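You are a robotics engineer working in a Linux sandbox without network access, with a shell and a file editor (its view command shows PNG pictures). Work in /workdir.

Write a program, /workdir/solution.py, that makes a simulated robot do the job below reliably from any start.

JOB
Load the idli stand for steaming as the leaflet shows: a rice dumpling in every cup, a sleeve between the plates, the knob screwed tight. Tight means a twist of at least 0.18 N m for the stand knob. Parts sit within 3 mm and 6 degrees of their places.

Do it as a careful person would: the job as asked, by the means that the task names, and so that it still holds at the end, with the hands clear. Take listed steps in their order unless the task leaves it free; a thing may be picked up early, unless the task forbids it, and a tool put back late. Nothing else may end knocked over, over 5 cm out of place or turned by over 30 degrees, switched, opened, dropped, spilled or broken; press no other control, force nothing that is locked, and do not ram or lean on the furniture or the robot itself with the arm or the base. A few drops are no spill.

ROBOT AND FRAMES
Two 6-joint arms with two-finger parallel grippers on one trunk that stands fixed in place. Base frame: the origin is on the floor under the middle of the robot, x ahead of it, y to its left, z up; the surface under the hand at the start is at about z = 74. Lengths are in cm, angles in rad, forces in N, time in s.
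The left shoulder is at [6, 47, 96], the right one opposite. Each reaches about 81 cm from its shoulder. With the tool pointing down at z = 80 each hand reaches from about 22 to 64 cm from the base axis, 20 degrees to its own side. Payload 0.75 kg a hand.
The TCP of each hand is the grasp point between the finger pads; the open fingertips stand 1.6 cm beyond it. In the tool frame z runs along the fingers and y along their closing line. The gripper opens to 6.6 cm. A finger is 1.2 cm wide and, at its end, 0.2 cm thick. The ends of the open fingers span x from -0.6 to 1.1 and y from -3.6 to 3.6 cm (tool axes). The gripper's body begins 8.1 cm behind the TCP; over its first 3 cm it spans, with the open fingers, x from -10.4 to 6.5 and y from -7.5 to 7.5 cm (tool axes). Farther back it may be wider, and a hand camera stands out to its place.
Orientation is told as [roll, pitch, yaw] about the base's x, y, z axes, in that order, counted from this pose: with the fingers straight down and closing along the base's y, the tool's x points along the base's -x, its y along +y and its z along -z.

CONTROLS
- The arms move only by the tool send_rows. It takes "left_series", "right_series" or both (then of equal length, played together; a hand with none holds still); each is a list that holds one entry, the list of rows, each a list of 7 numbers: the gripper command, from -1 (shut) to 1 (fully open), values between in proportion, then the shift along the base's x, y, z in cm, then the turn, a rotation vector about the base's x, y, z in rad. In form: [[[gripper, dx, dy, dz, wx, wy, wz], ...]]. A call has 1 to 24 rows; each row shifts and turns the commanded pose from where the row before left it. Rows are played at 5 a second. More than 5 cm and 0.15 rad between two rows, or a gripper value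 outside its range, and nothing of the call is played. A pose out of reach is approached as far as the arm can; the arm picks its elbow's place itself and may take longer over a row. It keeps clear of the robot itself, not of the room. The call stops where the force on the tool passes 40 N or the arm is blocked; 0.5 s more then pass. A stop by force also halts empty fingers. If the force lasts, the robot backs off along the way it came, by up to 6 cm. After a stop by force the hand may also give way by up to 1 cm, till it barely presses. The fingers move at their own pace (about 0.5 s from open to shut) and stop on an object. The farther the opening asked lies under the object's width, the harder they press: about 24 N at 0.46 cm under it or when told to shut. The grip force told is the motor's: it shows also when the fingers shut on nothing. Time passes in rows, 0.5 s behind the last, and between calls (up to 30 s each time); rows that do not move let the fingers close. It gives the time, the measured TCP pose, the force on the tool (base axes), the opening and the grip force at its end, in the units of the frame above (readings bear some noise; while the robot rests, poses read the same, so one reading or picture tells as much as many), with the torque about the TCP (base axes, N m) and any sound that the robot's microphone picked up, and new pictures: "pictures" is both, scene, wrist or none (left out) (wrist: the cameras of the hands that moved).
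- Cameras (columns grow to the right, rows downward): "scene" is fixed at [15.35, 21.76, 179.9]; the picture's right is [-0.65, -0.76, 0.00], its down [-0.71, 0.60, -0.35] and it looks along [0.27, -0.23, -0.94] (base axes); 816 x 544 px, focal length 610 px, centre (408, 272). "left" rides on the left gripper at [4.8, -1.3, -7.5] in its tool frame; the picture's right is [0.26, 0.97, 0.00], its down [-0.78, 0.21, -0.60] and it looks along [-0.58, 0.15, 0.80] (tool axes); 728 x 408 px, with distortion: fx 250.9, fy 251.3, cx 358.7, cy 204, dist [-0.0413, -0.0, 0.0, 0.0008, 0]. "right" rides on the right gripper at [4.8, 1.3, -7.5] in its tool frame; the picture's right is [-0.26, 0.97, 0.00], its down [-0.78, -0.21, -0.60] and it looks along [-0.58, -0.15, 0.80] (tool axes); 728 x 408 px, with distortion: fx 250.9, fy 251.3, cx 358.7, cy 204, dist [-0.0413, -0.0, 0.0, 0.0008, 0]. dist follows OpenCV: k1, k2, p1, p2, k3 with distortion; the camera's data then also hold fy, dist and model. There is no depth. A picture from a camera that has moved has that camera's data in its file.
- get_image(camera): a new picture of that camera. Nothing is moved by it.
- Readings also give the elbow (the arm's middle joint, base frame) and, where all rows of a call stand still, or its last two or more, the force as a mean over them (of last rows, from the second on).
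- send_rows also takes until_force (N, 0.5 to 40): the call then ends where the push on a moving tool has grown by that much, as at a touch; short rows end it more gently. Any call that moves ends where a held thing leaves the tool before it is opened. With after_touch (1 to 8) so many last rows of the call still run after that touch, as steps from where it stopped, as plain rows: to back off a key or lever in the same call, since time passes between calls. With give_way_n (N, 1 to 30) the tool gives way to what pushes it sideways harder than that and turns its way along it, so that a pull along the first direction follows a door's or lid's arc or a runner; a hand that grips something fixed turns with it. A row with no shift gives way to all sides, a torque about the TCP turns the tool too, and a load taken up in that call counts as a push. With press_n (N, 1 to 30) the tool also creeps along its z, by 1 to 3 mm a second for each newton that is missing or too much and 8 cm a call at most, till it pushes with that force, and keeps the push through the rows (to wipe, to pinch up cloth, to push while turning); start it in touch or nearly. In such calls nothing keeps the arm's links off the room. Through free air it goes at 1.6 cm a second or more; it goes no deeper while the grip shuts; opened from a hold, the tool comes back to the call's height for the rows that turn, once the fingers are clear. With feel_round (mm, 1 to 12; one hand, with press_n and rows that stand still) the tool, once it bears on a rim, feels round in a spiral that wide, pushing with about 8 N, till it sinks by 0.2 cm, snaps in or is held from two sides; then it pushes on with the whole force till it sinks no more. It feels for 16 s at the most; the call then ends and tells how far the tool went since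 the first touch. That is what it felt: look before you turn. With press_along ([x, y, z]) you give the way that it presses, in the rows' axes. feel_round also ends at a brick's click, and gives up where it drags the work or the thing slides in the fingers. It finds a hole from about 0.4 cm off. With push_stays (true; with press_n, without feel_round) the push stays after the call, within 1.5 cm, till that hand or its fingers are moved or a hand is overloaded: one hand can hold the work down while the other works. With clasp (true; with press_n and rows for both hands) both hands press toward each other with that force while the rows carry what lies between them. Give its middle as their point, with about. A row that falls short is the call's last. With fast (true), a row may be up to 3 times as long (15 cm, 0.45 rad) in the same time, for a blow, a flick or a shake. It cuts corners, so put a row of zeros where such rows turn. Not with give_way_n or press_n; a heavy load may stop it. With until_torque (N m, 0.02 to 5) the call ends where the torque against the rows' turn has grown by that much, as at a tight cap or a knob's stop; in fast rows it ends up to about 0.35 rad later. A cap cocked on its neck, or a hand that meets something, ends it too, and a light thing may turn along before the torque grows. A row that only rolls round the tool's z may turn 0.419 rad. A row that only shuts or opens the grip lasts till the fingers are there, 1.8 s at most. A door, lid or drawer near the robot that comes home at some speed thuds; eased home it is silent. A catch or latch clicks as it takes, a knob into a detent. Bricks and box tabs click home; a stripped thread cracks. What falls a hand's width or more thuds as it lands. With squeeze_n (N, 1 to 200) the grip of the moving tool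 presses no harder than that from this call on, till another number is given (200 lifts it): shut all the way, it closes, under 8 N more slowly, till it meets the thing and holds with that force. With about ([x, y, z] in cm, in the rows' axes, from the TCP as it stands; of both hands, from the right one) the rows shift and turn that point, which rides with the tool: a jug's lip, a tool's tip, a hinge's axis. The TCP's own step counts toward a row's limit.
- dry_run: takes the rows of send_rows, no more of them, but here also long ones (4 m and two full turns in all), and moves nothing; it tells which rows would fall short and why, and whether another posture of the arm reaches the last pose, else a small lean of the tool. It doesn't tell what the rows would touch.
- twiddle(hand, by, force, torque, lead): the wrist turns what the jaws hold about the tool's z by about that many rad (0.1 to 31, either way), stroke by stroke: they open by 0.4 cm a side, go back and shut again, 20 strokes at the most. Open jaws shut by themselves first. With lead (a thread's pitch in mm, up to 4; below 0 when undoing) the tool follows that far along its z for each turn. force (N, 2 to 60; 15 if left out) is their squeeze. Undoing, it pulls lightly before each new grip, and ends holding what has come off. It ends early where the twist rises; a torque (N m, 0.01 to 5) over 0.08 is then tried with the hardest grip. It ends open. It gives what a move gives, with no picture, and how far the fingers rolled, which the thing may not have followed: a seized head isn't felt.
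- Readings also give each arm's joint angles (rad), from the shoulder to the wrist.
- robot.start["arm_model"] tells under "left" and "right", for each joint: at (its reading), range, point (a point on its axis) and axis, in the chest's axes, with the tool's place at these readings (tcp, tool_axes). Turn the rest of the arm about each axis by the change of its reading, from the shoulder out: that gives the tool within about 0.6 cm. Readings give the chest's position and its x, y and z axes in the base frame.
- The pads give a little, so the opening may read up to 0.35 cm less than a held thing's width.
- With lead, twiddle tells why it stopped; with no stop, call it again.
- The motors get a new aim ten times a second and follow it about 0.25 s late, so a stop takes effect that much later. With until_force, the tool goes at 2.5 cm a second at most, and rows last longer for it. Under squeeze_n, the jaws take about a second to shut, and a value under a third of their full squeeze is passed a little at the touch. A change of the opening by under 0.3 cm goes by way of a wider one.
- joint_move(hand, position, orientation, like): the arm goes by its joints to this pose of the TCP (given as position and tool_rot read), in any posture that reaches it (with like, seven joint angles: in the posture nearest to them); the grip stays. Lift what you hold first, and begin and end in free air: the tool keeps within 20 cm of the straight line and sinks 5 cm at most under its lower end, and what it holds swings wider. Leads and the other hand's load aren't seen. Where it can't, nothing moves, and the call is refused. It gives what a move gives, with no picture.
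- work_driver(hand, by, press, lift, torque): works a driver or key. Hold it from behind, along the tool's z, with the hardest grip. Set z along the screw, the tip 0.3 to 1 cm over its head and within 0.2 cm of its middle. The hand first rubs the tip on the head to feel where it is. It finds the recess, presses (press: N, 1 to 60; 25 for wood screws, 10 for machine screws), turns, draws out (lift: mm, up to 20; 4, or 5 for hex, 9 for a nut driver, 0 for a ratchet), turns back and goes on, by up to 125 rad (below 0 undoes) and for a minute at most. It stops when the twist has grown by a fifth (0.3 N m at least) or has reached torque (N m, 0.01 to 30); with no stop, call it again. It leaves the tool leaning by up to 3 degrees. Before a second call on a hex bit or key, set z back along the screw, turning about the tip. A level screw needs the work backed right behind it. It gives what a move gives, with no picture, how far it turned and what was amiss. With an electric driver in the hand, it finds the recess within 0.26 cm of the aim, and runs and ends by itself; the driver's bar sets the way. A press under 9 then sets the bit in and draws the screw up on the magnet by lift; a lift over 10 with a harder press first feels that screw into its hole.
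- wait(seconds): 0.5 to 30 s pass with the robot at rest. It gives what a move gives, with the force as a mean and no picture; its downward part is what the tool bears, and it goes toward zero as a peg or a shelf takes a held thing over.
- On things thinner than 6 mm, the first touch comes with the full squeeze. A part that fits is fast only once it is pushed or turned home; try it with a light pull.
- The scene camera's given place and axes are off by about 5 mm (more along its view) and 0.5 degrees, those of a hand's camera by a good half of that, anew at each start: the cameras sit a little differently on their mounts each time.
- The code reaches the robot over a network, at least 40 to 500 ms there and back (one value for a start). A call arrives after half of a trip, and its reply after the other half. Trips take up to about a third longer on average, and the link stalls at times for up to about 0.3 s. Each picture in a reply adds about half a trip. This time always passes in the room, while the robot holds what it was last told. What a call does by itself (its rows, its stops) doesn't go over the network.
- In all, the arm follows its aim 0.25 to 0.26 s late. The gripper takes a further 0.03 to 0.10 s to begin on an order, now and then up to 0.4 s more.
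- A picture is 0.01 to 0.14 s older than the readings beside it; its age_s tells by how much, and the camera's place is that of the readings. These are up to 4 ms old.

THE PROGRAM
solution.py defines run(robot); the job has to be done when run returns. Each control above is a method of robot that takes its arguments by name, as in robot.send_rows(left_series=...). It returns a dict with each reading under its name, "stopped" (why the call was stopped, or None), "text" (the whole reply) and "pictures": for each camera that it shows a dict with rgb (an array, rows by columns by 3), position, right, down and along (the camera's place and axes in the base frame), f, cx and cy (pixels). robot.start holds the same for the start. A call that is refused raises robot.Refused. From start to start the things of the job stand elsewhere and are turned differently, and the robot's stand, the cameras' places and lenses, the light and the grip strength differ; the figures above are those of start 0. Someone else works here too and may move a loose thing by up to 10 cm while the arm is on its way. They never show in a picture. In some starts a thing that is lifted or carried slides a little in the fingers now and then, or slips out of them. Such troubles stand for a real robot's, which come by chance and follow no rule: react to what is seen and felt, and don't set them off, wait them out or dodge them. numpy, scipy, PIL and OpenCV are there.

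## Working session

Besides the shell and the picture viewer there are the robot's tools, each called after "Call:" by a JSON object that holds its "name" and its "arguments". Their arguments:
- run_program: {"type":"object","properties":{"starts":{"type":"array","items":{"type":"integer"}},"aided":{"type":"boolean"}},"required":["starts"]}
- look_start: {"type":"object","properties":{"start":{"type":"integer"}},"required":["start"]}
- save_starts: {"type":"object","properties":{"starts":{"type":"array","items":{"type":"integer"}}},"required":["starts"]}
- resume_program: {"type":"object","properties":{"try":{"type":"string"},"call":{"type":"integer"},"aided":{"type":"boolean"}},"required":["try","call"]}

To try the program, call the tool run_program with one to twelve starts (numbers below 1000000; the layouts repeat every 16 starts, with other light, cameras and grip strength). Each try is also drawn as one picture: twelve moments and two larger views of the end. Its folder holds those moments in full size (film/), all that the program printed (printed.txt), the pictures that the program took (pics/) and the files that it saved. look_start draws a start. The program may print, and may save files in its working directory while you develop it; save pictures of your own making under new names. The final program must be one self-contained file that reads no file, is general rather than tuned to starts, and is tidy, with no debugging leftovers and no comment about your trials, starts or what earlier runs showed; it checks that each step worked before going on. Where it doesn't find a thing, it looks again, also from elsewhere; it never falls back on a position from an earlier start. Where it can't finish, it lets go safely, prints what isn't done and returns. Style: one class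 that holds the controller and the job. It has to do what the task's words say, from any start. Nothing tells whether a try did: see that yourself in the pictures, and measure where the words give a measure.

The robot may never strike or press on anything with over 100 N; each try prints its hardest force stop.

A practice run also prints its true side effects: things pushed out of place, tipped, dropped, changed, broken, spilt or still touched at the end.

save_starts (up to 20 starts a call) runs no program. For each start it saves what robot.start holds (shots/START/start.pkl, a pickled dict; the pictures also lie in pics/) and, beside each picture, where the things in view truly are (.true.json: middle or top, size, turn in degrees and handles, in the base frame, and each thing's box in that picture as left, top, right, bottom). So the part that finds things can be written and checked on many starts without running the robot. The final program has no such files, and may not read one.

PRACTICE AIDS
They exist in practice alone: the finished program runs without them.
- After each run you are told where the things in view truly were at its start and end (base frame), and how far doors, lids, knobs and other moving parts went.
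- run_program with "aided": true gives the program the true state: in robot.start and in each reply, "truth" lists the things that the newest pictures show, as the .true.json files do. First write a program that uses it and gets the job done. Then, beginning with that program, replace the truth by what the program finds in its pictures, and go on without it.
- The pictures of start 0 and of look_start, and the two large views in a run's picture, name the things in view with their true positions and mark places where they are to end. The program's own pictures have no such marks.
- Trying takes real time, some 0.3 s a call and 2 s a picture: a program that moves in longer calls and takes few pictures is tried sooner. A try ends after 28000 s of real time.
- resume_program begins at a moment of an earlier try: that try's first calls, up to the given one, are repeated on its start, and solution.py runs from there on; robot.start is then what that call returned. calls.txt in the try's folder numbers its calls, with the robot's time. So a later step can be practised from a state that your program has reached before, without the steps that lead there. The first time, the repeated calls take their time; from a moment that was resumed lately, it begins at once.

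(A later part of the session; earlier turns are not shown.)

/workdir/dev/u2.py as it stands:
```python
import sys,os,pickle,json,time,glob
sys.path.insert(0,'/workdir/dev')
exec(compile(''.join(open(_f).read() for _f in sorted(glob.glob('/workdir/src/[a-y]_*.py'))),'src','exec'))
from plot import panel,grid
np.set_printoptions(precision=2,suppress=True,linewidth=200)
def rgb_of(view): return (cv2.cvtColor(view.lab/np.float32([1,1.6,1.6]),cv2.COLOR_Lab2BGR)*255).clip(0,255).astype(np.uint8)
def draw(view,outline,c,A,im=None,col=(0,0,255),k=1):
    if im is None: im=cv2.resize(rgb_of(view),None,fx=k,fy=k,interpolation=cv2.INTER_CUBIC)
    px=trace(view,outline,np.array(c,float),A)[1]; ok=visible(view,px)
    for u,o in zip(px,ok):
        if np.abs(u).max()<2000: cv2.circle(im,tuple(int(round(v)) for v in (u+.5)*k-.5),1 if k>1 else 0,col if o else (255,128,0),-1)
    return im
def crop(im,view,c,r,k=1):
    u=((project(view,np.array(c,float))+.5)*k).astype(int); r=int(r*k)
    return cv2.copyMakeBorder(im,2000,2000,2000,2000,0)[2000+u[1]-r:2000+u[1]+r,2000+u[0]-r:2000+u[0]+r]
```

```bash
cd /workdir && cut -c1-260 runs/017_start1/log.txt | head -230
```

```text
== #27 t=58 bring_stand
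    #30 stand [54.3  16.28 74.  ] ('d', [0.17, -0.08, -0.36], 'q 0.79 seen 0.49', [0.1, 0.1, -0.0])
   took stand [54.48 16.2  73.64] yaw -72 tilt 48 w 0.74 [(54.3, 16.8, 84.6, -86.0, 0)]
    #54 plate [31.  -2.  75.8] None
    #54 stand [31. -2. 74.] ('d', [-0.25, 0.19, -0.16], 'q 0.88 seen 1.00', [0.2, 0.1, -0.0])
T [('stand', 30.8, -1.9, 82.2, -107.0, 0)]
== #54 t=100 add_plate
    #58 plate [48.91 52.27 74.7 ] ('d', [-0.1, -0.01, 0.27], 'q 0.79 seen 0.76', [0.0, -0.1, 44.6])
   took plate [48.81 52.26 74.96] yaw -68 tilt 40 w 2.01 [(48.4, 52.4, 79.3, 90.0, 0)]
    #65 plate [30.93 -1.67 93.01] ('d', [0.05, -0.01, -0.04], 'q 0.83 seen 0.51', [-0.2, -0.1, 16.1])
    #68 plate [30.81 -1.9  92.05] ('d', [-0.24, 0.43, 0.22], 'q 0.73 seen 0.89', [-0.1, 0.0, 16.3])
    #68 rod [30.75 -1.81 90.3 ] ('d', [0.04, -0.09, 0.0], 'q 3.47 seen 0.00', [0.0, 0.0, 0.0])
    #71 plate [30.8  -1.91 92.09] ('d', [-0.31, 0.6, 0.24], 'q 0.62 seen 0.87', [-0.7, -0.1, 16.4])
    #71 rod [30.75 -1.81 90.3 ] ('d', [0.0, 0.0, 0.0], 'q 4.00 seen 0.00', [0.0, 0.0, 0.0])
   misalignment [ 0.25 -0.42  0.  ] true [array([ 0.2, -0.4])]
    #84 plate [31.06 -2.33 75.8 ] ('d', [-0.16, 0.61, -0.16], 'q 0.66 seen 1.00', [0.1, 0.5, 15.4])
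    #84 plate [31.06 -2.33 75.8 ] ('d', [-0.35, 0.46, -0.04], 'q 0.71 seen 1.00', [0.2, 0.3, 15.8])
    #84 plate [31.06 -2.33 75.8 ] ('d', [-0.16, 0.61, -0.16], 'q 0.65 seen 1.00', [0.1, 0.5, 15.0])
    #84 dumpling [29.48  2.46 76.01] None
    #84 dumpling [35.04 -0.65 76.01] None
    #84 dumpling [26.38 -3.1  76.01] None
    #84 dumpling [31.94 -6.2  76.01] None
    #84 sleeve [30.71 -1.87 78.96] None
T [('stand', 30.8, -1.9, 82.2, -107.0, 0), ('plate', 30.8, -1.9, 77.4, 61.0, 0)]
== #84 t=164 add_dumpling
    #87 dumpling [ 58.13 -22.1   74.86] ('d', [-0.13, -0.07, 0.12], 'q 0.97 seen 1.00', [-0.0, -0.0, -0.0])
   took dumpling [ 58.   -22.17  74.98] yaw 26 tilt 12 w 3.6 [(51.3, -21.8, 76.6, 31.0, 0)]
    #94 dumpling [29.38  2.29 79.4 ] ('d', [0.06, -0.01, -0.01], 'q 0.90 seen 0.70', [-0.3, -0.3, -51.2])
    #94 plate [30.71 -1.87 75.8 ] ('d', [-0.03, 0.07, -0.02], 'q 0.82 seen 0.56', [-0.1, 0.1, 15.8])
    #94 plate [30.71 -1.87 75.8 ] ('d', [-0.0, -0.08, -0.16], 'q 0.76 seen 0.51', [0.1, 0.5, 14.6])
    #99 dumpling [29.45  2.53 76.03] ('d', [-0.06, 0.0, 0.08], 'q 0.70 seen 1.00', [-0.0, -0.0, 0.0])
T [('stand', 30.8, -1.9, 82.2, -107.0, 0), ('plate', 30.8, -1.9, 77.4, 61.0, 0)]
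== #99 t=192 add_dumpling
    #102 dumpling [56.85 -1.89 74.89] ('d', [-0.02, -0.1, 0.04], 'q 0.98 seen 1.00', [-0.0, 0.0, -0.0])
   took dumpling [56.83 -1.98 74.93] yaw 42 tilt 28 w 3.62 [(50.4, -1.0, 76.6, 108.0, 0), (50.5, -7.4, 76.6, 158.0, 0), (56.7, -1.6, 78.8, 128.0, 0), (57.0, -8.0, 76.6, 178.0, 0)]
    #110 dumpling [34.95 -0.57 80.09] ('d', [-0.03, -0.0, -0.05], 'q 0.82 seen 0.70', [-0.4, -0.1, 106.5])
    #110 plate [30.68 -1.8  75.8 ] ('d', [0.17, -0.17, -0.01], 'q 0.75 seen 0.43', [0.2, 0.4, 15.9])
    #110 plate [30.68 -1.8  75.8 ] ('d', [0.17, -0.16, -0.01], 'q 0.74 seen 0.43', [0.1, 0.4, 15.9])
    #114 dumpling [35.18 -0.73 76.04] ('d', [-0.12, -0.03, 0.05], 'q 0.87 seen 1.00', [-0.0, -0.0, 0.0])
T [('stand', 30.8, -1.9, 82.2, -107.0, 0), ('plate', 30.8, -1.9, 77.4, 61.0, 0), ('dumpl', 35.0, -0.7, 77.7, -126.0, 0)]
== #114 t=220 add_dumpling
    #117 dumpling [56.82 -8.31 74.85] ('d', [-0.04, -0.04, 0.11], 'q 0.98 seen 1.00', [-0.0, 0.0, -0.0])
   took dumpling [56.78 -8.35 74.96] yaw 37 tilt 20 w 3.56 [(50.5, -7.4, 76.6, 158.0, 0), (49.9, -13.8, 76.6, -152.0, 0), (56.8, -8.0, 79.1, 177.0, 0)]
    #126 dumpling [26.49 -3.18 79.98] ('d', [0.01, 0.0, -0.02], 'q 0.89 seen 0.70', [0.0, 0.1, -62.7])
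    #126 plate [30.85 -1.96 75.8 ] ('d', [-0.19, 0.17, -0.01], 'q 0.91 seen 0.34', [-0.1, 0.1, 15.7])
    #126 plate [30.85 -1.96 75.8 ] ('d', [-0.19, 0.17, -0.0], 'q 0.89 seen 0.34', [-0.1, 0.1, 15.7])
    #130 dumpling [26.33 -3.01 76.04] None
    #132 plate [30.66 -1.79 75.8 ] ('d', [0.07, -0.07, -0.07], 'q 0.80 seen 0.66', [0.3, 0.1, 15.7])
    #132 plate [30.66 -1.79 75.8 ] ('d', [0.06, -0.07, -0.07], 'q 0.80 seen 0.66', [0.2, 0.1, 15.7])
    #132 dumpling [29.51  2.47 75.98] ('d', [-0.05, 0.06, 0.02], 'q 0.88 seen 1.00', [-0.0, -0.0, 0.0])
    #132 dumpling [35.06 -0.65 75.98] ('d', [-0.1, -0.06, 0.05], 'q 0.65 seen 1.00', [0.0, -0.0, 0.0])
    #132 dumpling [26.4  -3.08 75.98] ('d', [0.05, -0.03, 0.08], 'q 0.86 seen 1.00', [-0.0, -0.0, 0.0])
    #132 dumpling [31.95 -6.2  75.98] None
    #132 sleeve [30.73 -1.86 78.93] None
T [('stand', 30.8, -1.9, 82.2, -107.0, 0), ('plate', 30.8, -1.9, 77.4, 61.0, 0), ('dumpl', 35.0, -0.7, 77.7, -126.0, 0), ('dumpl', 26.5, -3.2, 77.7, 115.0, 0)]
== #132 t=253 add_dumpling
    #135 dumpling [ 56.2  -14.68  74.87] ('d', [-0.07, -0.06, 0.11], 'q 0.99 seen 1.00', [-0.0, 0.0, -0.0])
   took dumpling [ 56.13 -14.74  74.98] yaw 33 tilt 12 w 3.54 [(49.9, -13.8, 76.6, -152.0, 0), (51.3, -21.8, 76.6, 31.0, 0)]
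    #142 dumpling [31.86 -6.39 79.87] ('d', [0.01, 0.03, -0.04], 'q 0.88 seen 0.68', [0.0, 0.3, 25.0])
    #142 plate [30.73 -1.86 75.8 ] ('d', [-0.03, -0.08, -0.0], 'q 0.85 seen 0.32', [0.2, 0.1, 15.8])
    #142 plate [30.73 -1.86 75.8 ] ('d', [-0.05, 0.09, -0.06], 'q 0.62 seen 0.31', [-0.4, -0.1, 17.9])
    #147 plate [30.7  -1.94 75.8 ] ('d', [0.04, 0.08, -0.09], 'q 0.79 seen 0.61', [0.3, 0.0, 15.8])
    #147 plate [30.7  -1.94 75.8 ] ('d', [0.04, 0.08, -0.09], 'q 0.79 seen 0.61', [0.2, 0.0, 15.7])
    #147 dumpling [29.52  2.47 75.96] ('d', [-0.08, 0.06, 0.04], 'q 0.86 seen 1.00', [-0.0, -0.0, 0.0])
    #147 dumpling [35.07 -0.64 75.96] ('d', [-0.07, -0.06, 0.03], 'q 0.68 seen 1.00', [0.0, -0.0, 0.0])
    #147 dumpling [26.41 -3.09 75.96] ('d', [0.03, -0.03, 0.1], 'q 0.90 seen 1.00', [-0.0, -0.0, 0.0])
    #147 dumpling [31.96 -6.2  75.96] ('d', [-0.09, 0.02, 0.08], 'q 0.88 seen 1.00', [-0.0, -0.0, 0.0])
    #147 sleeve [30.74 -1.87 78.91] None
T [('stand', 30.8, -1.9, 82.2, -107.0, 0), ('plate', 30.8, -1.9, 77.4, 61.0, 0), ('dumpl', 35.0, -0.7, 77.7, -126.0, 0), ('dumpl', 26.5, -3.2, 77.7, 115.0, 0)]
== #147 t=282 add_sleeve
    #154 sleeve [ 64.65 -10.11  74.68] ('d', [-0.04, -0.12, 0.01], 'q 0.93 seen 1.00', [-0.0, -0.1, -0.0])
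   took sleeve [ 64.62 -10.24  74.69] yaw 32 tilt 42 w 2.05 [(63.1, -3.8, 75.8, -91.0, 0), (64.5, -9.7, 78.5, 87.0, 1)]
    #165 sleeve [30.51 -1.87 92.06] ('d', [0.0, -0.04, 0.05], 'q 0.95 seen 0.45', [-0.4, 0.3, 57.3])
    #165 sleeve [30.51 -1.91 92.11] ('d', [-0.0, -0.0, 0.0], 'q 0.95 seen 0.45', [-0.4, 0.3, 57.3])
    #165 rod [30.74 -1.87 90.3 ] ('d', [0.07, -0.01, 0.0], 'q 2.82 seen 0.00', [0.0, 0.0, 0.0])
    #167 sleeve [30.63 -1.88 92.25] ('d', [-0.01, -0.32, -0.17], 'q 0.53 seen 0.46', [-0.3, 0.1, 57.3])
    #167 rod [30.74 -1.87 90.3 ] ('d', [-0.36, -1.01, 0.0], 'q 2.98 seen 0.00', [0.0, 0.0, 0.0])
   misalignment [ 0.14 -0.81  0.  ] true [array([0.3, 0. ])]
    #173 sleeve [30.79 -2.71 92.15] ('d', [0.07, 0.32, -0.21], 'q 0.60 seen 0.45', [0.9, -1.2, 57.0])
    #173 sleeve [30.86 -2.39 91.94] ('d', [0.01, 0.03, -0.02], 'q 0.68 seen 0.45', [1.0, -1.2, 57.0])
    #173 rod [30.78 -2.7  90.3 ] ('d', [-0.12, 0.02, 0.0], 'q 2.43 seen 0.00', [0.0, 0.0, 0.0])
    #175 sleeve [30.88 -2.38 91.96] ('d', [-0.47, -0.46, -0.27], 'q 0.42 seen 0.50', [0.9, -1.2, 57.0])
    #175 rod [30.78 -2.7  90.3 ] ('d', [0.17, 0.47, 0.0], 'q 3.12 seen 0.00', [0.0, 0.0, 0.0])
   misalignment [-0.03  0.82  0.  ] true [array([0.1, 0.9])]
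    #186 plate [30.85 -1.56 80.8 ] None
    #186 plate [30.85 -1.56 75.8 ] ('d', [-0.17, -0.35, -0.08], 'q 0.82 seen 0.51', [0.2, 0.1, 16.1])
    #186 plate [30.85 -1.56 75.8 ] ('d', [-0.17, -0.35, -0.08], 'q 0.81 seen 0.51', [0.2, 0.1, 16.1])
    #186 dumpling [29.44  2.42 75.97] ('d', [-0.08, 0.05, 0.04], 'q 0.87 seen 1.00', [-0.0, -0.0, 0.0])
    #186 dumpling [35.01 -0.66 75.97] ('d', [-0.04, -0.05, 0.02], 'q 0.62 seen 1.00', [0.0, -0.0, 0.0])
    #186 dumpling [26.36 -3.15 75.97] ('d', [0.1, -0.01, 0.02], 'q 0.89 seen 0.65', [0.0, 0.0, 0.0])
    #186 dumpling [31.93 -6.23 75.97] ('d', [-0.08, 0.02, 0.06], 'q 0.75 seen 1.00', [-0.0, -0.0, 0.0])
    #186 sleeve [30.68 -1.91 78.92] ('d', [-0.0, 0.01, 0.01], 'q 0.73 seen 1.00', [0.0, -0.0, 0.0])
T [('stand', 30.7, -1.9, 82.2, -107.0, 0), ('plate', 30.7, -2.0, 77.4, 62.0, 0), ('sleev', 30.7, -1.9, 79.9, 155.0, 0), ('dumpl', 34.9, -0.7, 77.7, -126.0, 0), ('dumpl', 26.5, -3.2, 77.7, 115.0, 0)]
== #186 t=354 add_plate
    #190 plate [48.7  35.23 74.9 ] ('d', [0.07, 0.04, -0.04], 'q 0.80 seen 0.77', [0.2, 0.0, 61.6])
   took plate [48.77 35.27 74.86] yaw -96 tilt 40 w 2.01 [(48.4, 35.6, 79.3, 107.0, 0)]
    #197 plate [30.97 -1.81 93.23] ('d', [0.05, -0.04, -0.04], 'q 0.82 seen 0.52', [-0.7, -0.6, 61.5])
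    #200 plate [30.76 -1.93 92.26] ('d', [-0.12, 0.42, 0.24], 'q 0.68 seen 0.69', [-0.6, -0.0, 61.0])
    #200 rod [30.68 -1.91 90.3 ] ('d', [0.02, -0.05, 0.0], 'q 3.71 seen 0.00', [0.0, 0.0, 0.0])
    #203 plate [30.76 -1.95 92.29] ('d', [-0.25, 0.36, 0.26], 'q 0.61 seen 0.81', [-0.7, -0.2, 61.2])
    #203 rod [30.68 -1.91 90.3 ] ('d', [0.05, 0.0, 0.0], 'q 4.16 seen 0.00', [0.0, 0.0, 0.0])
   misalignment [ 0.22 -0.38  0.  ] true [array([ 0.2, -0.3])]
    #216 plate [30.99 -2.33 80.8 ] ('d', [-0.35, 0.48, -0.04], 'q 0.70 seen 0.95', [0.2, 0.2, 60.9])
    #216 plate [30.99 -2.33 80.8 ] ('d', [-0.35, 0.48, -0.04], 'q 0.70 seen 0.96', [0.2, 0.2, 60.9])
    #216 plate [30.99 -2.33 80.8 ] ('d', [-0.34, 0.49, -0.04], 'q 0.69 seen 0.96', [0.2, 0.2, 60.9])
    #216 dumpling [32.83  2.08 81.01] None
    #216 dumpling [26.71  0.34 81.01] None
    #216 dumpling [34.57 -4.04 81.01] None
    #216 dumpling [28.45 -5.78 81.01] None
    #216 sleeve [30.64 -1.85 83.96] None
T [('stand', 30.7, -1.9, 82.2, -107.0, 0), ('plate', 30.7, -2.0, 77.4, 62.0, 0), ('plate', 30.7, -1.9, 82.4, 106.0, 0), ('sleev', 30.7, -1.9, 79.9, 155.0, 0), ('dumpl', 34.9, -0.7, 77.7, -126.0, 0), ('dumpl', 26.5, -3.2, 77.7, 115.0, 0)]
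== #216 t=414 add_dumpling
    #219 dumpling [ 51.01 -22.04  74.91] ('d', [-0.11, -0.05, 0.11], 'q 0.99 seen 1.00', [-0.0, 0.0, -0.0])
   took dumpling [ 50.9  -22.08  75.02] yaw 29 tilt 12 w 3.64 [(43.5, -19.6, 76.6, -122.0, 0), (49.9, -13.8, 76.6, -152.0, 0), (51.1, -21.7, 79.2, 32.0, 0)]
    #225 dumpling [32.87  2.08 85.04] ('d', [0.03, 0.06, -0.01], 'q 0.95 seen 0.68', [0.0, 0.1, 22.0])
    #225 plate [30.64 -1.85 80.8 ] ('d', [-0.02, -0.05, -0.03], 'q 0.76 seen 0.41', [0.3, 0.0, 60.8])
    #225 plate [30.64 -1.85 80.8 ] ('d', [-0.03, -0.05, -0.03], 'q 0.76 seen 0.41', [0.3, -0.1, 60.9])
    #229 dumpling [32.8   2.03 81.02] ('d', [-0.0, 0.0, 0.08], 'q 0.93 seen 1.00', [-0.0, 0.0, 0.0])
T [('stand', 30.7, -1.9, 82.2, -107.0, 0), ('plate', 30.7, -2.0, 77.4, 62.0, 0), ('plate', 30.7, -1.9, 82.4, 106.0, 0), ('dumpl', 32.8, 2.1, 82.7, 54.0, 0), ('sleev', 30.7, -1.9, 79.9, 155.0, 0), ('dumpl', 34.9, -0.7, 77.7, -126.0, 0), ('dumpl', 26.5, -3.2, 77
== #229 t=438 add_dumpling
    #232 dumpling [50.37 -1.26 74.91] ('d', [-0.03, -0.04, 0.08], 'q 0.98 seen 1.00', [-0.0, -0.0, -0.0])
   took dumpling [50.34 -1.3  74.99] yaw 46 tilt 20 w 3.62 [(44.0, -0.4, 76.6, 88.0, 0), (44.0, -6.8, 76.6, 138.0, 0), (50.1, -1.1, 78.8, 108.0, 1), (50.5, -7.4, 76.6, 158.0, 0)]
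    #240 dumpling [26.44  0.19 85.  ] ('d', [-0.08, -0.02, -0.01], 'q 0.86 seen 0.70', [-0.0, 0.1, -29.6])
    #240 plate [30.61 -1.9  80.8 ] ('d', [0.08, 0.05, -0.02], 'q 0.73 seen 0.45', [0.4, 0.4, 59.6])
    #240 plate [30.61 -1.9  80.8 ] ('d', [0.09, 0.12, -0.15], 'q 0.68 seen 0.45', [0.3, -0.4, 61.7])
    #246 dumpling [26.81  0.43 81.03] ('d', [-0.09, -0.02, 0.08], 'q 0.88 seen 1.00', [-0.0, -0.0, 0.0])
T [('stand', 30.7, -1.9, 82.2, -107.0, 0), ('plate', 30.7, -2.0, 77.4, 62.0, 0), ('plate', 30.7, -1.9, 82.4, 106.0, 0), ('dumpl', 26.8, 0.3, 82.7, 79.0, 0), ('dumpl', 32.8, 2.1, 82.7, 54.0, 0), ('sleev', 30.7, -1.9, 79.9, 155.0, 0), ('dumpl', 34.9, -0.7, 77.7,
== #246 t=466 add_dumpling
    #249 dumpling [50.37 -7.7  74.83] None
T [('stand', 30.7, -1.9, 82.2, -107.0, 0), ('plate', 30.7, -2.0, 77.4, 62.0, 0), ('plate', 30.7, -1.9, 82.4, 106.0, 0), ('dumpl', 26.8, 0.3, 82.7, 79.0, 0), ('dumpl', 32.8, 2.1, 82.7, 54.0, 0), ('sleev', 30.7, -1.9, 79.9, 155.0, 0), ('dumpl', 34.9, -0.7, 77.7,
Trouble: the dumpling is not where it was.
== #249 t=472 recover
    #256 plate [30.69 -1.85 80.8 ] ('d', [-0.09, -0.16, -0.16], 'q 0.84 seen 1.00', [0.4, -0.0, 61.0])
    #258 plate [30.69 -1.85 80.8 ] ('d', [-0.06, 0.02, -0.05], 'q 0.73 seen 0.78', [0.1, 0.1, 61.0])
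    #258 plate [30.69 -1.85 80.8 ] ('d', [-0.06, 0.02, -0.05], 'q 0.73 seen 0.78', [0.1, 0.1, 61.0])
    #258 dumpling [32.81  2.12 81.  ] ('d', [0.04, 0.01, 0.02], 'q 0.69 seen 1.00', [0.0, 0.0, -0.0])
    #258 dumpling [26.7   0.36 81.  ] ('d', [0.05, 0.06, 0.07], 'q 0.90 seen 1.00', [-0.0, -0.0, 0.0])
    #258 dumpling [34.57 -4.   81.  ] None
    #258 dumpling [28.45 -5.76 81.  ] None
    #258 sleeve [30.63 -1.82 83.95] None
T [('stand', 30.7, -1.9, 82.2, -107.0, 0), ('plate', 30.7, -2.0, 77.4, 62.0, 0), ('plate', 30.7, -1.9, 82.4, 106.0, 0), ('dumpl', 26.8, 0.3, 82.7, 79.0, 0), ('dumpl', 32.8, 2.1, 82.7, 54.0, 0), ('dumpl', 26.5, -3.2, 77.7, 115.0, 0)]
== #258 t=486 add_dumpling
    #261 dumpling [ 58.35 -12.78  74.86] ('d', [-0.07, -0.08, 0.11], 'q 0.98 seen 1.00', [-0.0, 0.0, -0.0])
   took dumpling [ 58.28 -12.86  74.97] yaw 33 tilt 20 w 3.57 [(58.5, -12.4, 79.0, 143.0, 0), (49.9, -13.8, 76.6, -152.0, 0), (54.1, -10.8, 74.4, -92.0, 0)]
    #267 dumpling [34.48 -4.07 84.81] ('d', [-0.02, 0.02, -0.01], 'q 0.77 seen 0.68', [0.1, 0.0, 73.3])
    #267 plate [30.63 -1.82 80.8 ] ('d', [0.05, -0.13, -0.01], 'q 0.78 seen 0.36', [0.2, 0.1, 61.0])
    #267 plate [30.63 -1.82 80.8 ] ('d', [0.05, -0.14, -0.01], 'q 0.78 seen 0.36', [0.2, 0.1, 61.0])
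    #271 dumpling [34.61 -4.14 81.04] ('d', [-0.03, 0.04, -0.01], 'q 0.95 seen 1.00', [-0.0, 0.0, -0.0])
T [('stand', 30.7, -1.9, 82.2, -107.0, 0), ('plate', 30.7, -2.0, 77.4, 62.0, 0), ('plate', 30.7, -1.9, 82.4, 106.0, 0), ('dumpl', 26.8, 0.3, 82.7, 79.0, 0), ('dumpl', 34.6, -4.0, 82.7, -144.0, 0), ('dumpl', 32.8, 2.1, 82.7, 54.0, 0), ('dumpl', 31.9, -6.2, 77.7
== #271 t=509 add_dumpling
    #274 dumpling [ 49.75 -14.06  74.84] ('d', [-0.12, -0.02, 0.17], 'q 0.99 seen 1.00', [-0.0, -0.0, -0.0])
   took dumpling [ 49.63 -14.08  75.01] yaw 37 tilt 12 w 3.59 [(43.4, -13.2, 76.6, -172.0, 0), (43.5, -19.6, 76.6, -122.0, 0), (49.7, -13.7, 79.1, -153.0, 0), (54.1, -10.8, 74.4, -92.0, 0)]
    #280 dumpling [28.35 -6.   84.92] ('d', [0.03, 0.07, -0.04], 'q 0.81 seen 0.68', [-0.1, 0.0, 24.3])
    #280 plate [30.68 -1.96 80.8 ] ('d', [-0.08, 0.04, 0.0], 'q 0.82 seen 0.36', [0.1, 0.2, 60.8])
    #280 plate [30.68 -1.96 80.8 ] ('d', [-0.08, 0.04, 0.0], 'q 0.82 seen 0.36', [0.1, 0.2, 60.8])
    #285 plate [30.6  -1.91 80.8 ] ('d', [0.03, 0.05, -0.07], 'q 0.77 seen 0.64', [0.3, -0.0, 60.9])
    #285 plate [30.6  -1.91 80.8 ] ('d', [0.03, 0.05, -0.06], 'q 0.78 seen 0.64', [0.3, 0.0, 60.9])
    #285 dumpling [32.82  2.07 80.99] ('d', [0.02, 0.03, 0.04], 'q 0.85 seen 1.00', [-0.0, -0.0, 0.0])
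    #285 dumpling [26.7   0.32 80.99] ('d', [0.04, 0.06, 0.08], 'q 0.90 seen 1.00', [-0.0, -0.0, 0.0])
    #285 dumpling [34.57 -4.05 80.99] ('d', [-0.01, -0.01, 0.04], 'q 0.77 seen 1.00', [-0.0, -0.0, 0.0])
    #285 dumpling [28.45 -5.8  80.99] ('d', [-0.08, -0.11, 0.05], 'q 0.87 seen 1.00', [-0.0, -0.0, 0.0])
    #285 sleeve [30.64 -1.86 83.94] None
T [('stand', 30.7, -1.9, 82.2, -107.0, 0), ('plate', 30.7, -2.0, 77.4, 62.0, 0), ('plate', 30.7, -1.9, 82.4, 106.0, 0), ('dumpl', 26.8, 0.3, 82.7, 79.0, 0), ('dumpl', 34.6, -4.0, 82.7, -144.0, 0), ('dumpl', 28.5, -6.0, 82.7, -128.0, 0), ('dumpl', 32.8, 2.1, 82
== #285 t=534 add_sleeve
    #288 sleeve [63.12 -4.21 74.68] ('d', [0.02, -0.12, -0.0], 'q 0.92 seen 1.00', [-0.1, -0.1, 0.0])
   took sleeve [63.14 -4.33 74.68] yaw 37 tilt 45 w 2.05 [(62.9, -4.0, 78.3, -91.0, 1)]
    #296 sleeve [30.55 -1.84 92.14] ('d', [-0.01, -0.0, 0.06], 'q 0.78 seen 0.45', [0.1, 0.4, 53.0])
    #296 sleeve [30.54 -1.84 92.2 ] ('d', [0.0, -0.01, 0.0], 'q 0.81 seen 0.43', [0.1, 0.3, 53.0])
    #296 rod [30.64 -1.86 90.3 ] ('d', [0.91, -0.15, 0.0], 'q 2.19 seen 0.00', [0.0, 0.0, 0.0])
    #298 sleeve [30.6  -1.87 92.26] ('d', [0.04, -0.36, -0.17], 'q 0.61 seen 0.45', [0.2, 0.3, 53.1])
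    #298 rod [30.64 -1.86 90.3 ] ('d', [0.16, 0.47, 0.0], 'q 2.94 seen 0.00', [0.0, 0.0, 0.0])
   misalignment [1.12 0.5  0.  ] true [array([0.2, 0. ])]
    #305 sleeve [31.67 -1.48 91.98] ('d', [-0.04, -0.24, 0.21], 'q 0.69 seen 0.43', [-0.6, 0.9, 52.5])
    #305 sleeve [31.63 -1.72 92.19] ('d', [-0.0, -0.01, 0.0], 'q 0.68 seen 0.43', [-0.6, 1.0, 52.5])
    #305 rod [31.72 -1.37 90.3 ] ('d', [-0.1, 0.02, 0.0], 'q 1.81 seen 0.00', [0.0, 0.0, 0.0])
    #307 sleeve [31.67 -1.7  92.25] ('d', [-0.61, -0.63, -0.45], 'q 0.52 seen 0.34', [-0.6, 0.9, 52.6])
    #307 rod [31.72 -1.37 90.3 ] ('d', [-0.36, -1.12, 0.0], 'q 3.46 seen 0.00', [0.0, 0.0, 0.0])
   misalignment [-0.08 -0.04  0.  ] true [array([-1. , -0.4])]
    #313 sleeve [31.55 -1.71 92.14] ('d', [-0.0, -0.14, 0.05], 'q 0.74 seen 0.39', [-0.6, 0.8, 52.7])
    #313 sleeve [31.55 -1.85 92.19] ('d', [-0.0, -0.0, 0.0], 'q 0.70 seen 0.39', [-0.6, 0.9, 52.7])
    #313 rod [31.6  -1.73 90.3 ] ('d', [-0.81, 0.14, 0.0], 'q 1.90 seen 0.00', [0.0, 0.0, 0.0])
    #315 sleeve [31.58 -1.85 92.23] ('d', [-0.24, -0.13, -0.53], 'q 0.45 seen 0.34', [-0.5, 0.7, 52.7])
    #315 rod [31.6  -1.73 90.3 ] ('d', [-0.24, -0.71, 0.0], 'q 3.39 seen 0.00', [0.0, 0.0, 0.0])
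   misalignment [-0.83 -0.18  0.  ] true [array([-0.9, -0.3])]
    #324 plate [30.75 -2.03 85.8 ] None
    #324 plate [30.75 -2.03 80.8 ] ('d', [-0.1, 0.17, -0.07], 'q 0.84 seen 0.44', [0.3, -0.1, 60.9])
    #324 plate [30.75 -2.03 80.8 ] ('d', [-0.1, 0.17, -0.07], 'q 0.84 seen 0.44', [0.3, -0.1, 60.9])
    #324 dumpling [32.83  2.07 80.98] ('d', [0.06, 0.05, 0.01], 'q 0.68 seen 1.00', [-0.0, -0.0, 0.0])
    #324 dumpling [26.71  0.33 80.98] ('d', [0.11, 0.09, -0.01], 'q 0.90 seen 0.88', [-0.0, 0.0, -0.0])
    #324 dumpling [34.58 -4.05 80.98] ('d', [0.04, -0.0, 0.02], 'q 0.78 seen 1.00', [-0.0, -0.0, 0.0])
    #324 dumpling [28.45 -5.79 80.98] ('d', [-0.07, -0.12, 0.02], 'q 0.87 seen 1.00', [0.0, -0.0, 0.0])
    #324 sleeve [30.64 -1.86 83.93] ('d', [0.07, -0.08, 0.01], 'q 0.68 seen 1.00', [0.0, 0.0, -0.0])
T [('stand', 30.7, -1.9, 82.2, -107.0, 0), ('plate', 30.7, -2.0, 77.4, 62.0, 0), ('sleev', 30.8, -1.9, 84.9, -23.0, 0), ('plate', 30.7, -1.9, 82.4, 106.0, 0), ('dumpl', 26.8, 0.3, 82.7, 79.0, 0), ('dumpl', 34.6, -4.0, 82.7, -144.0, 0), ('dumpl', 28.5, -6.0, 82
== #324 t=601 add_plate
    #328 plate [63.02 43.66 74.73] ('d', [-0.09, 0.04, 0.13], 'q 0.80 seen 0.77', [0.2, -0.2, 78.6])
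   took plate [62.93 43.7  74.85] yaw -34 tilt 40 w 1.99 [(62.6, 44.1, 79.1, 124.0, 0), (55.5, 44.0, 74.4, -90.0, 0)]
    #335 plate [30.71 -1.83 93.21] ('d', [0.06, -0.03, 0.01], 'q 0.83 seen 0.50', [-0.8, -0.2, 15.9])
    #338 plate [30.56 -1.8  92.06] ('d', [-0.21, 0.39, 0.22], 'q 0.75 seen 0.78', [-0.3, 0.2, 15.6])
    #338 rod [30.64 -1.86 90.3 ] ('d', [0.03, -0.07, 0.0], 'q 3.84 seen 0.00', [0.0, 0.0, 0.0])
    #341 plate [30.58 -1.82 92.09] ('d', [-0.28, 0.35, 0.25], 'q 0.65 seen 0.79', [-0.3, -0.0, 15.9])
    #341 rod [30.64 -1.86 90.3 ] ('d', [0.07, 0.0, 0.0], 'q 3.84 seen 0.00', [0.0, 0.0, 0.0])
   misalignment [ 0.42 -0.48  0.  ] true [array([ 0.4, -0.5])]
    #352 plate [31.  -2.3 85.8] ('d', [-0.33, 0.41, -0.05], 'q 0.80 seen 0.97', [0.2, 0.4, 15.9])
    #352 plate [31.  -2.3 85.8] ('d', [-0.33, 0.41, -0.05], 'q 0.79 seen 0.97', [0.1, 0.4, 15.9])
    #352 plate [31.  -2.3 85.8] ('d', [-0.33, 0.41, -0.05], 'q 0.80 seen 0.97', [0.1, 0.4, 15.9])
    #352 dumpling [29.44  2.44 86.  ] None
    #352 dumpling [35.   -0.66 86.  ] None
    #352 dumpling [26.34 -3.12 86.  ] None
    #352 dumpling [31.9  -6.22 86.  ] None
T [('stand', 30.7, -1.9, 82.2, -107.0, 0), ('plate', 30.7, -2.0, 77.4, 62.0, 0), ('sleev', 30.8, -1.9, 84.9, -23.0, 0), ('plate', 30.7, -1.9, 82.4, 106.0, 0), ('dumpl', 26.8, 0.3, 82.7, 79.0, 0), ('dumpl', 34.6, -4.0, 82.7, -144.0, 0), ('dumpl', 28.5, -6.0, 82
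== #352 t=660 add_dumpling
    #356 dumpling [43.88 -0.65 74.92] ('d', [0.13, -0.04, 0.07], 'q 0.98 seen 1.00', [-0.0, -0.0, -0.0])
   took dumpling [44.02 -0.69 74.99] yaw 126 tilt 20 w 3.56 [(43.8, -0.6, 79.3, 87.0, 0), (44.0, -6.8, 76.6, 138.0, 0)]
    #363 dumpling [29.48  2.34 90.2 ] ('d', [-0.02, 0.03, 0.02], 'q 0.94 seen 0.65', [0.9, -0.3, -41.4])
    #363 plate [30.67 -1.89 85.8 ] ('d', [0.07, -0.06, -0.05], 'q 0.84 seen 0.44', [0.4, 0.3, 16.1])
    #363 plate [30.67 -1.89 85.8 ] ('d', [0.05, -0.03, -0.06], 'q 0.79 seen 0.44', [0.1, -0.1, 15.6])
    #367 dumpling [29.5   2.37 86.  ] ('d', [-0.11, -0.05, 0.09], 'q 0.83 seen 1.00', [-0.0, -0.0, 0.0])
T [('stand', 30.7, -1.9, 82.2, -107.0, 0), ('plate', 30.7, -2.0, 77.4, 62.0, 0), ('dumpl', 29.3, 2.3, 87.7, 46.0, 0), ('sleev', 30.8, -1.9, 84.9, -23.0, 0), ('plate', 30.7, -1.9, 82.4, 106.0, 0), ('dumpl', 26.8, 0.3, 82.7, 79.0, 0), ('dumpl', 34.6, -4.0, 82.7,
== #367 t=687 add_dumpling
    #370 dumpling [43.87 -7.05 74.9 ] ('d', [0.04, -0.02, 0.09], 'q 0.99 seen 1.00', [-0.0, -0.0, -0.0])
   took dumpling [43.91 -7.07 75.  ] yaw 107 tilt 12 w 3.62 [(44.0, -6.8, 79.4, 138.0, 1), (43.4, -13.2, 76.6, -172.0, 0)]
    #376 dumpling [35.03 -0.66 89.88] ('d', [-0.04, -0.03, -0.02], 'q 0.96 seen 0.70', [0.2, -0.4, -58.2])
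    #376 plate [30.74 -1.95 85.8 ] ('d', [-0.06, 0.02, -0.01], 'q 0.81 seen 0.34', [0.3, 0.3, 16.1])
    #376 plate [30.74 -1.95 85.8 ] ('d', [-0.09, 0.13, -0.15], 'q 0.62 seen 0.34', [0.5, 0.3, 15.4])
    #380 dumpling [35.   -0.69 86.04] ('d', [-0.06, -0.11, 0.05], 'q 0.82 seen 1.00', [0.0, -0.0, 0.0])
T [('stand', 30.7, -1.9, 82.2, -107.0, 0), ('plate', 30.7, -2.0, 77.4, 62.0, 0), ('dumpl', 29.4, 2.3, 87.7, 46.0, 0), ('dumpl', 35.0, -0.7, 87.7, 79.0, 0), ('sleev', 30.8, -1.9, 84.9, -23.0, 0), ('plate', 30.7, -1.9, 82.4, 106.0, 0), ('dumpl', 26.8, 0.3, 82.7,
== #380 t=708 add_dumpling
    #383 dumpling [ 43.26 -13.43  74.89] ('d', [-0.09, -0.01, 0.12], 'q 0.98 seen 1.00', [-0.0, 0.0, -0.0])
   took dumpling [ 43.17 -13.44  75.01] yaw 42 tilt 12 w 3.6 [(43.3, -13.2, 79.2, -173.0, 1), (43.5, -19.6, 76.6, -122.0, 0)]
    #389 dumpling [26.33 -3.12 89.99] ('d', [0.04, 0.07, -0.06], 'q 0.85 seen 0.68', [-0.3, 0.4, 12.9])
```

```bash
cd /workdir && python3 dev/show.py 017_start1 165,167,173,175,296,298,305,307,313,315 2 80 && cp dev/a.png dev/b.png && python3 dev/show.py 017_start1 165,167,296,298 1
```

```text
(no output)
```

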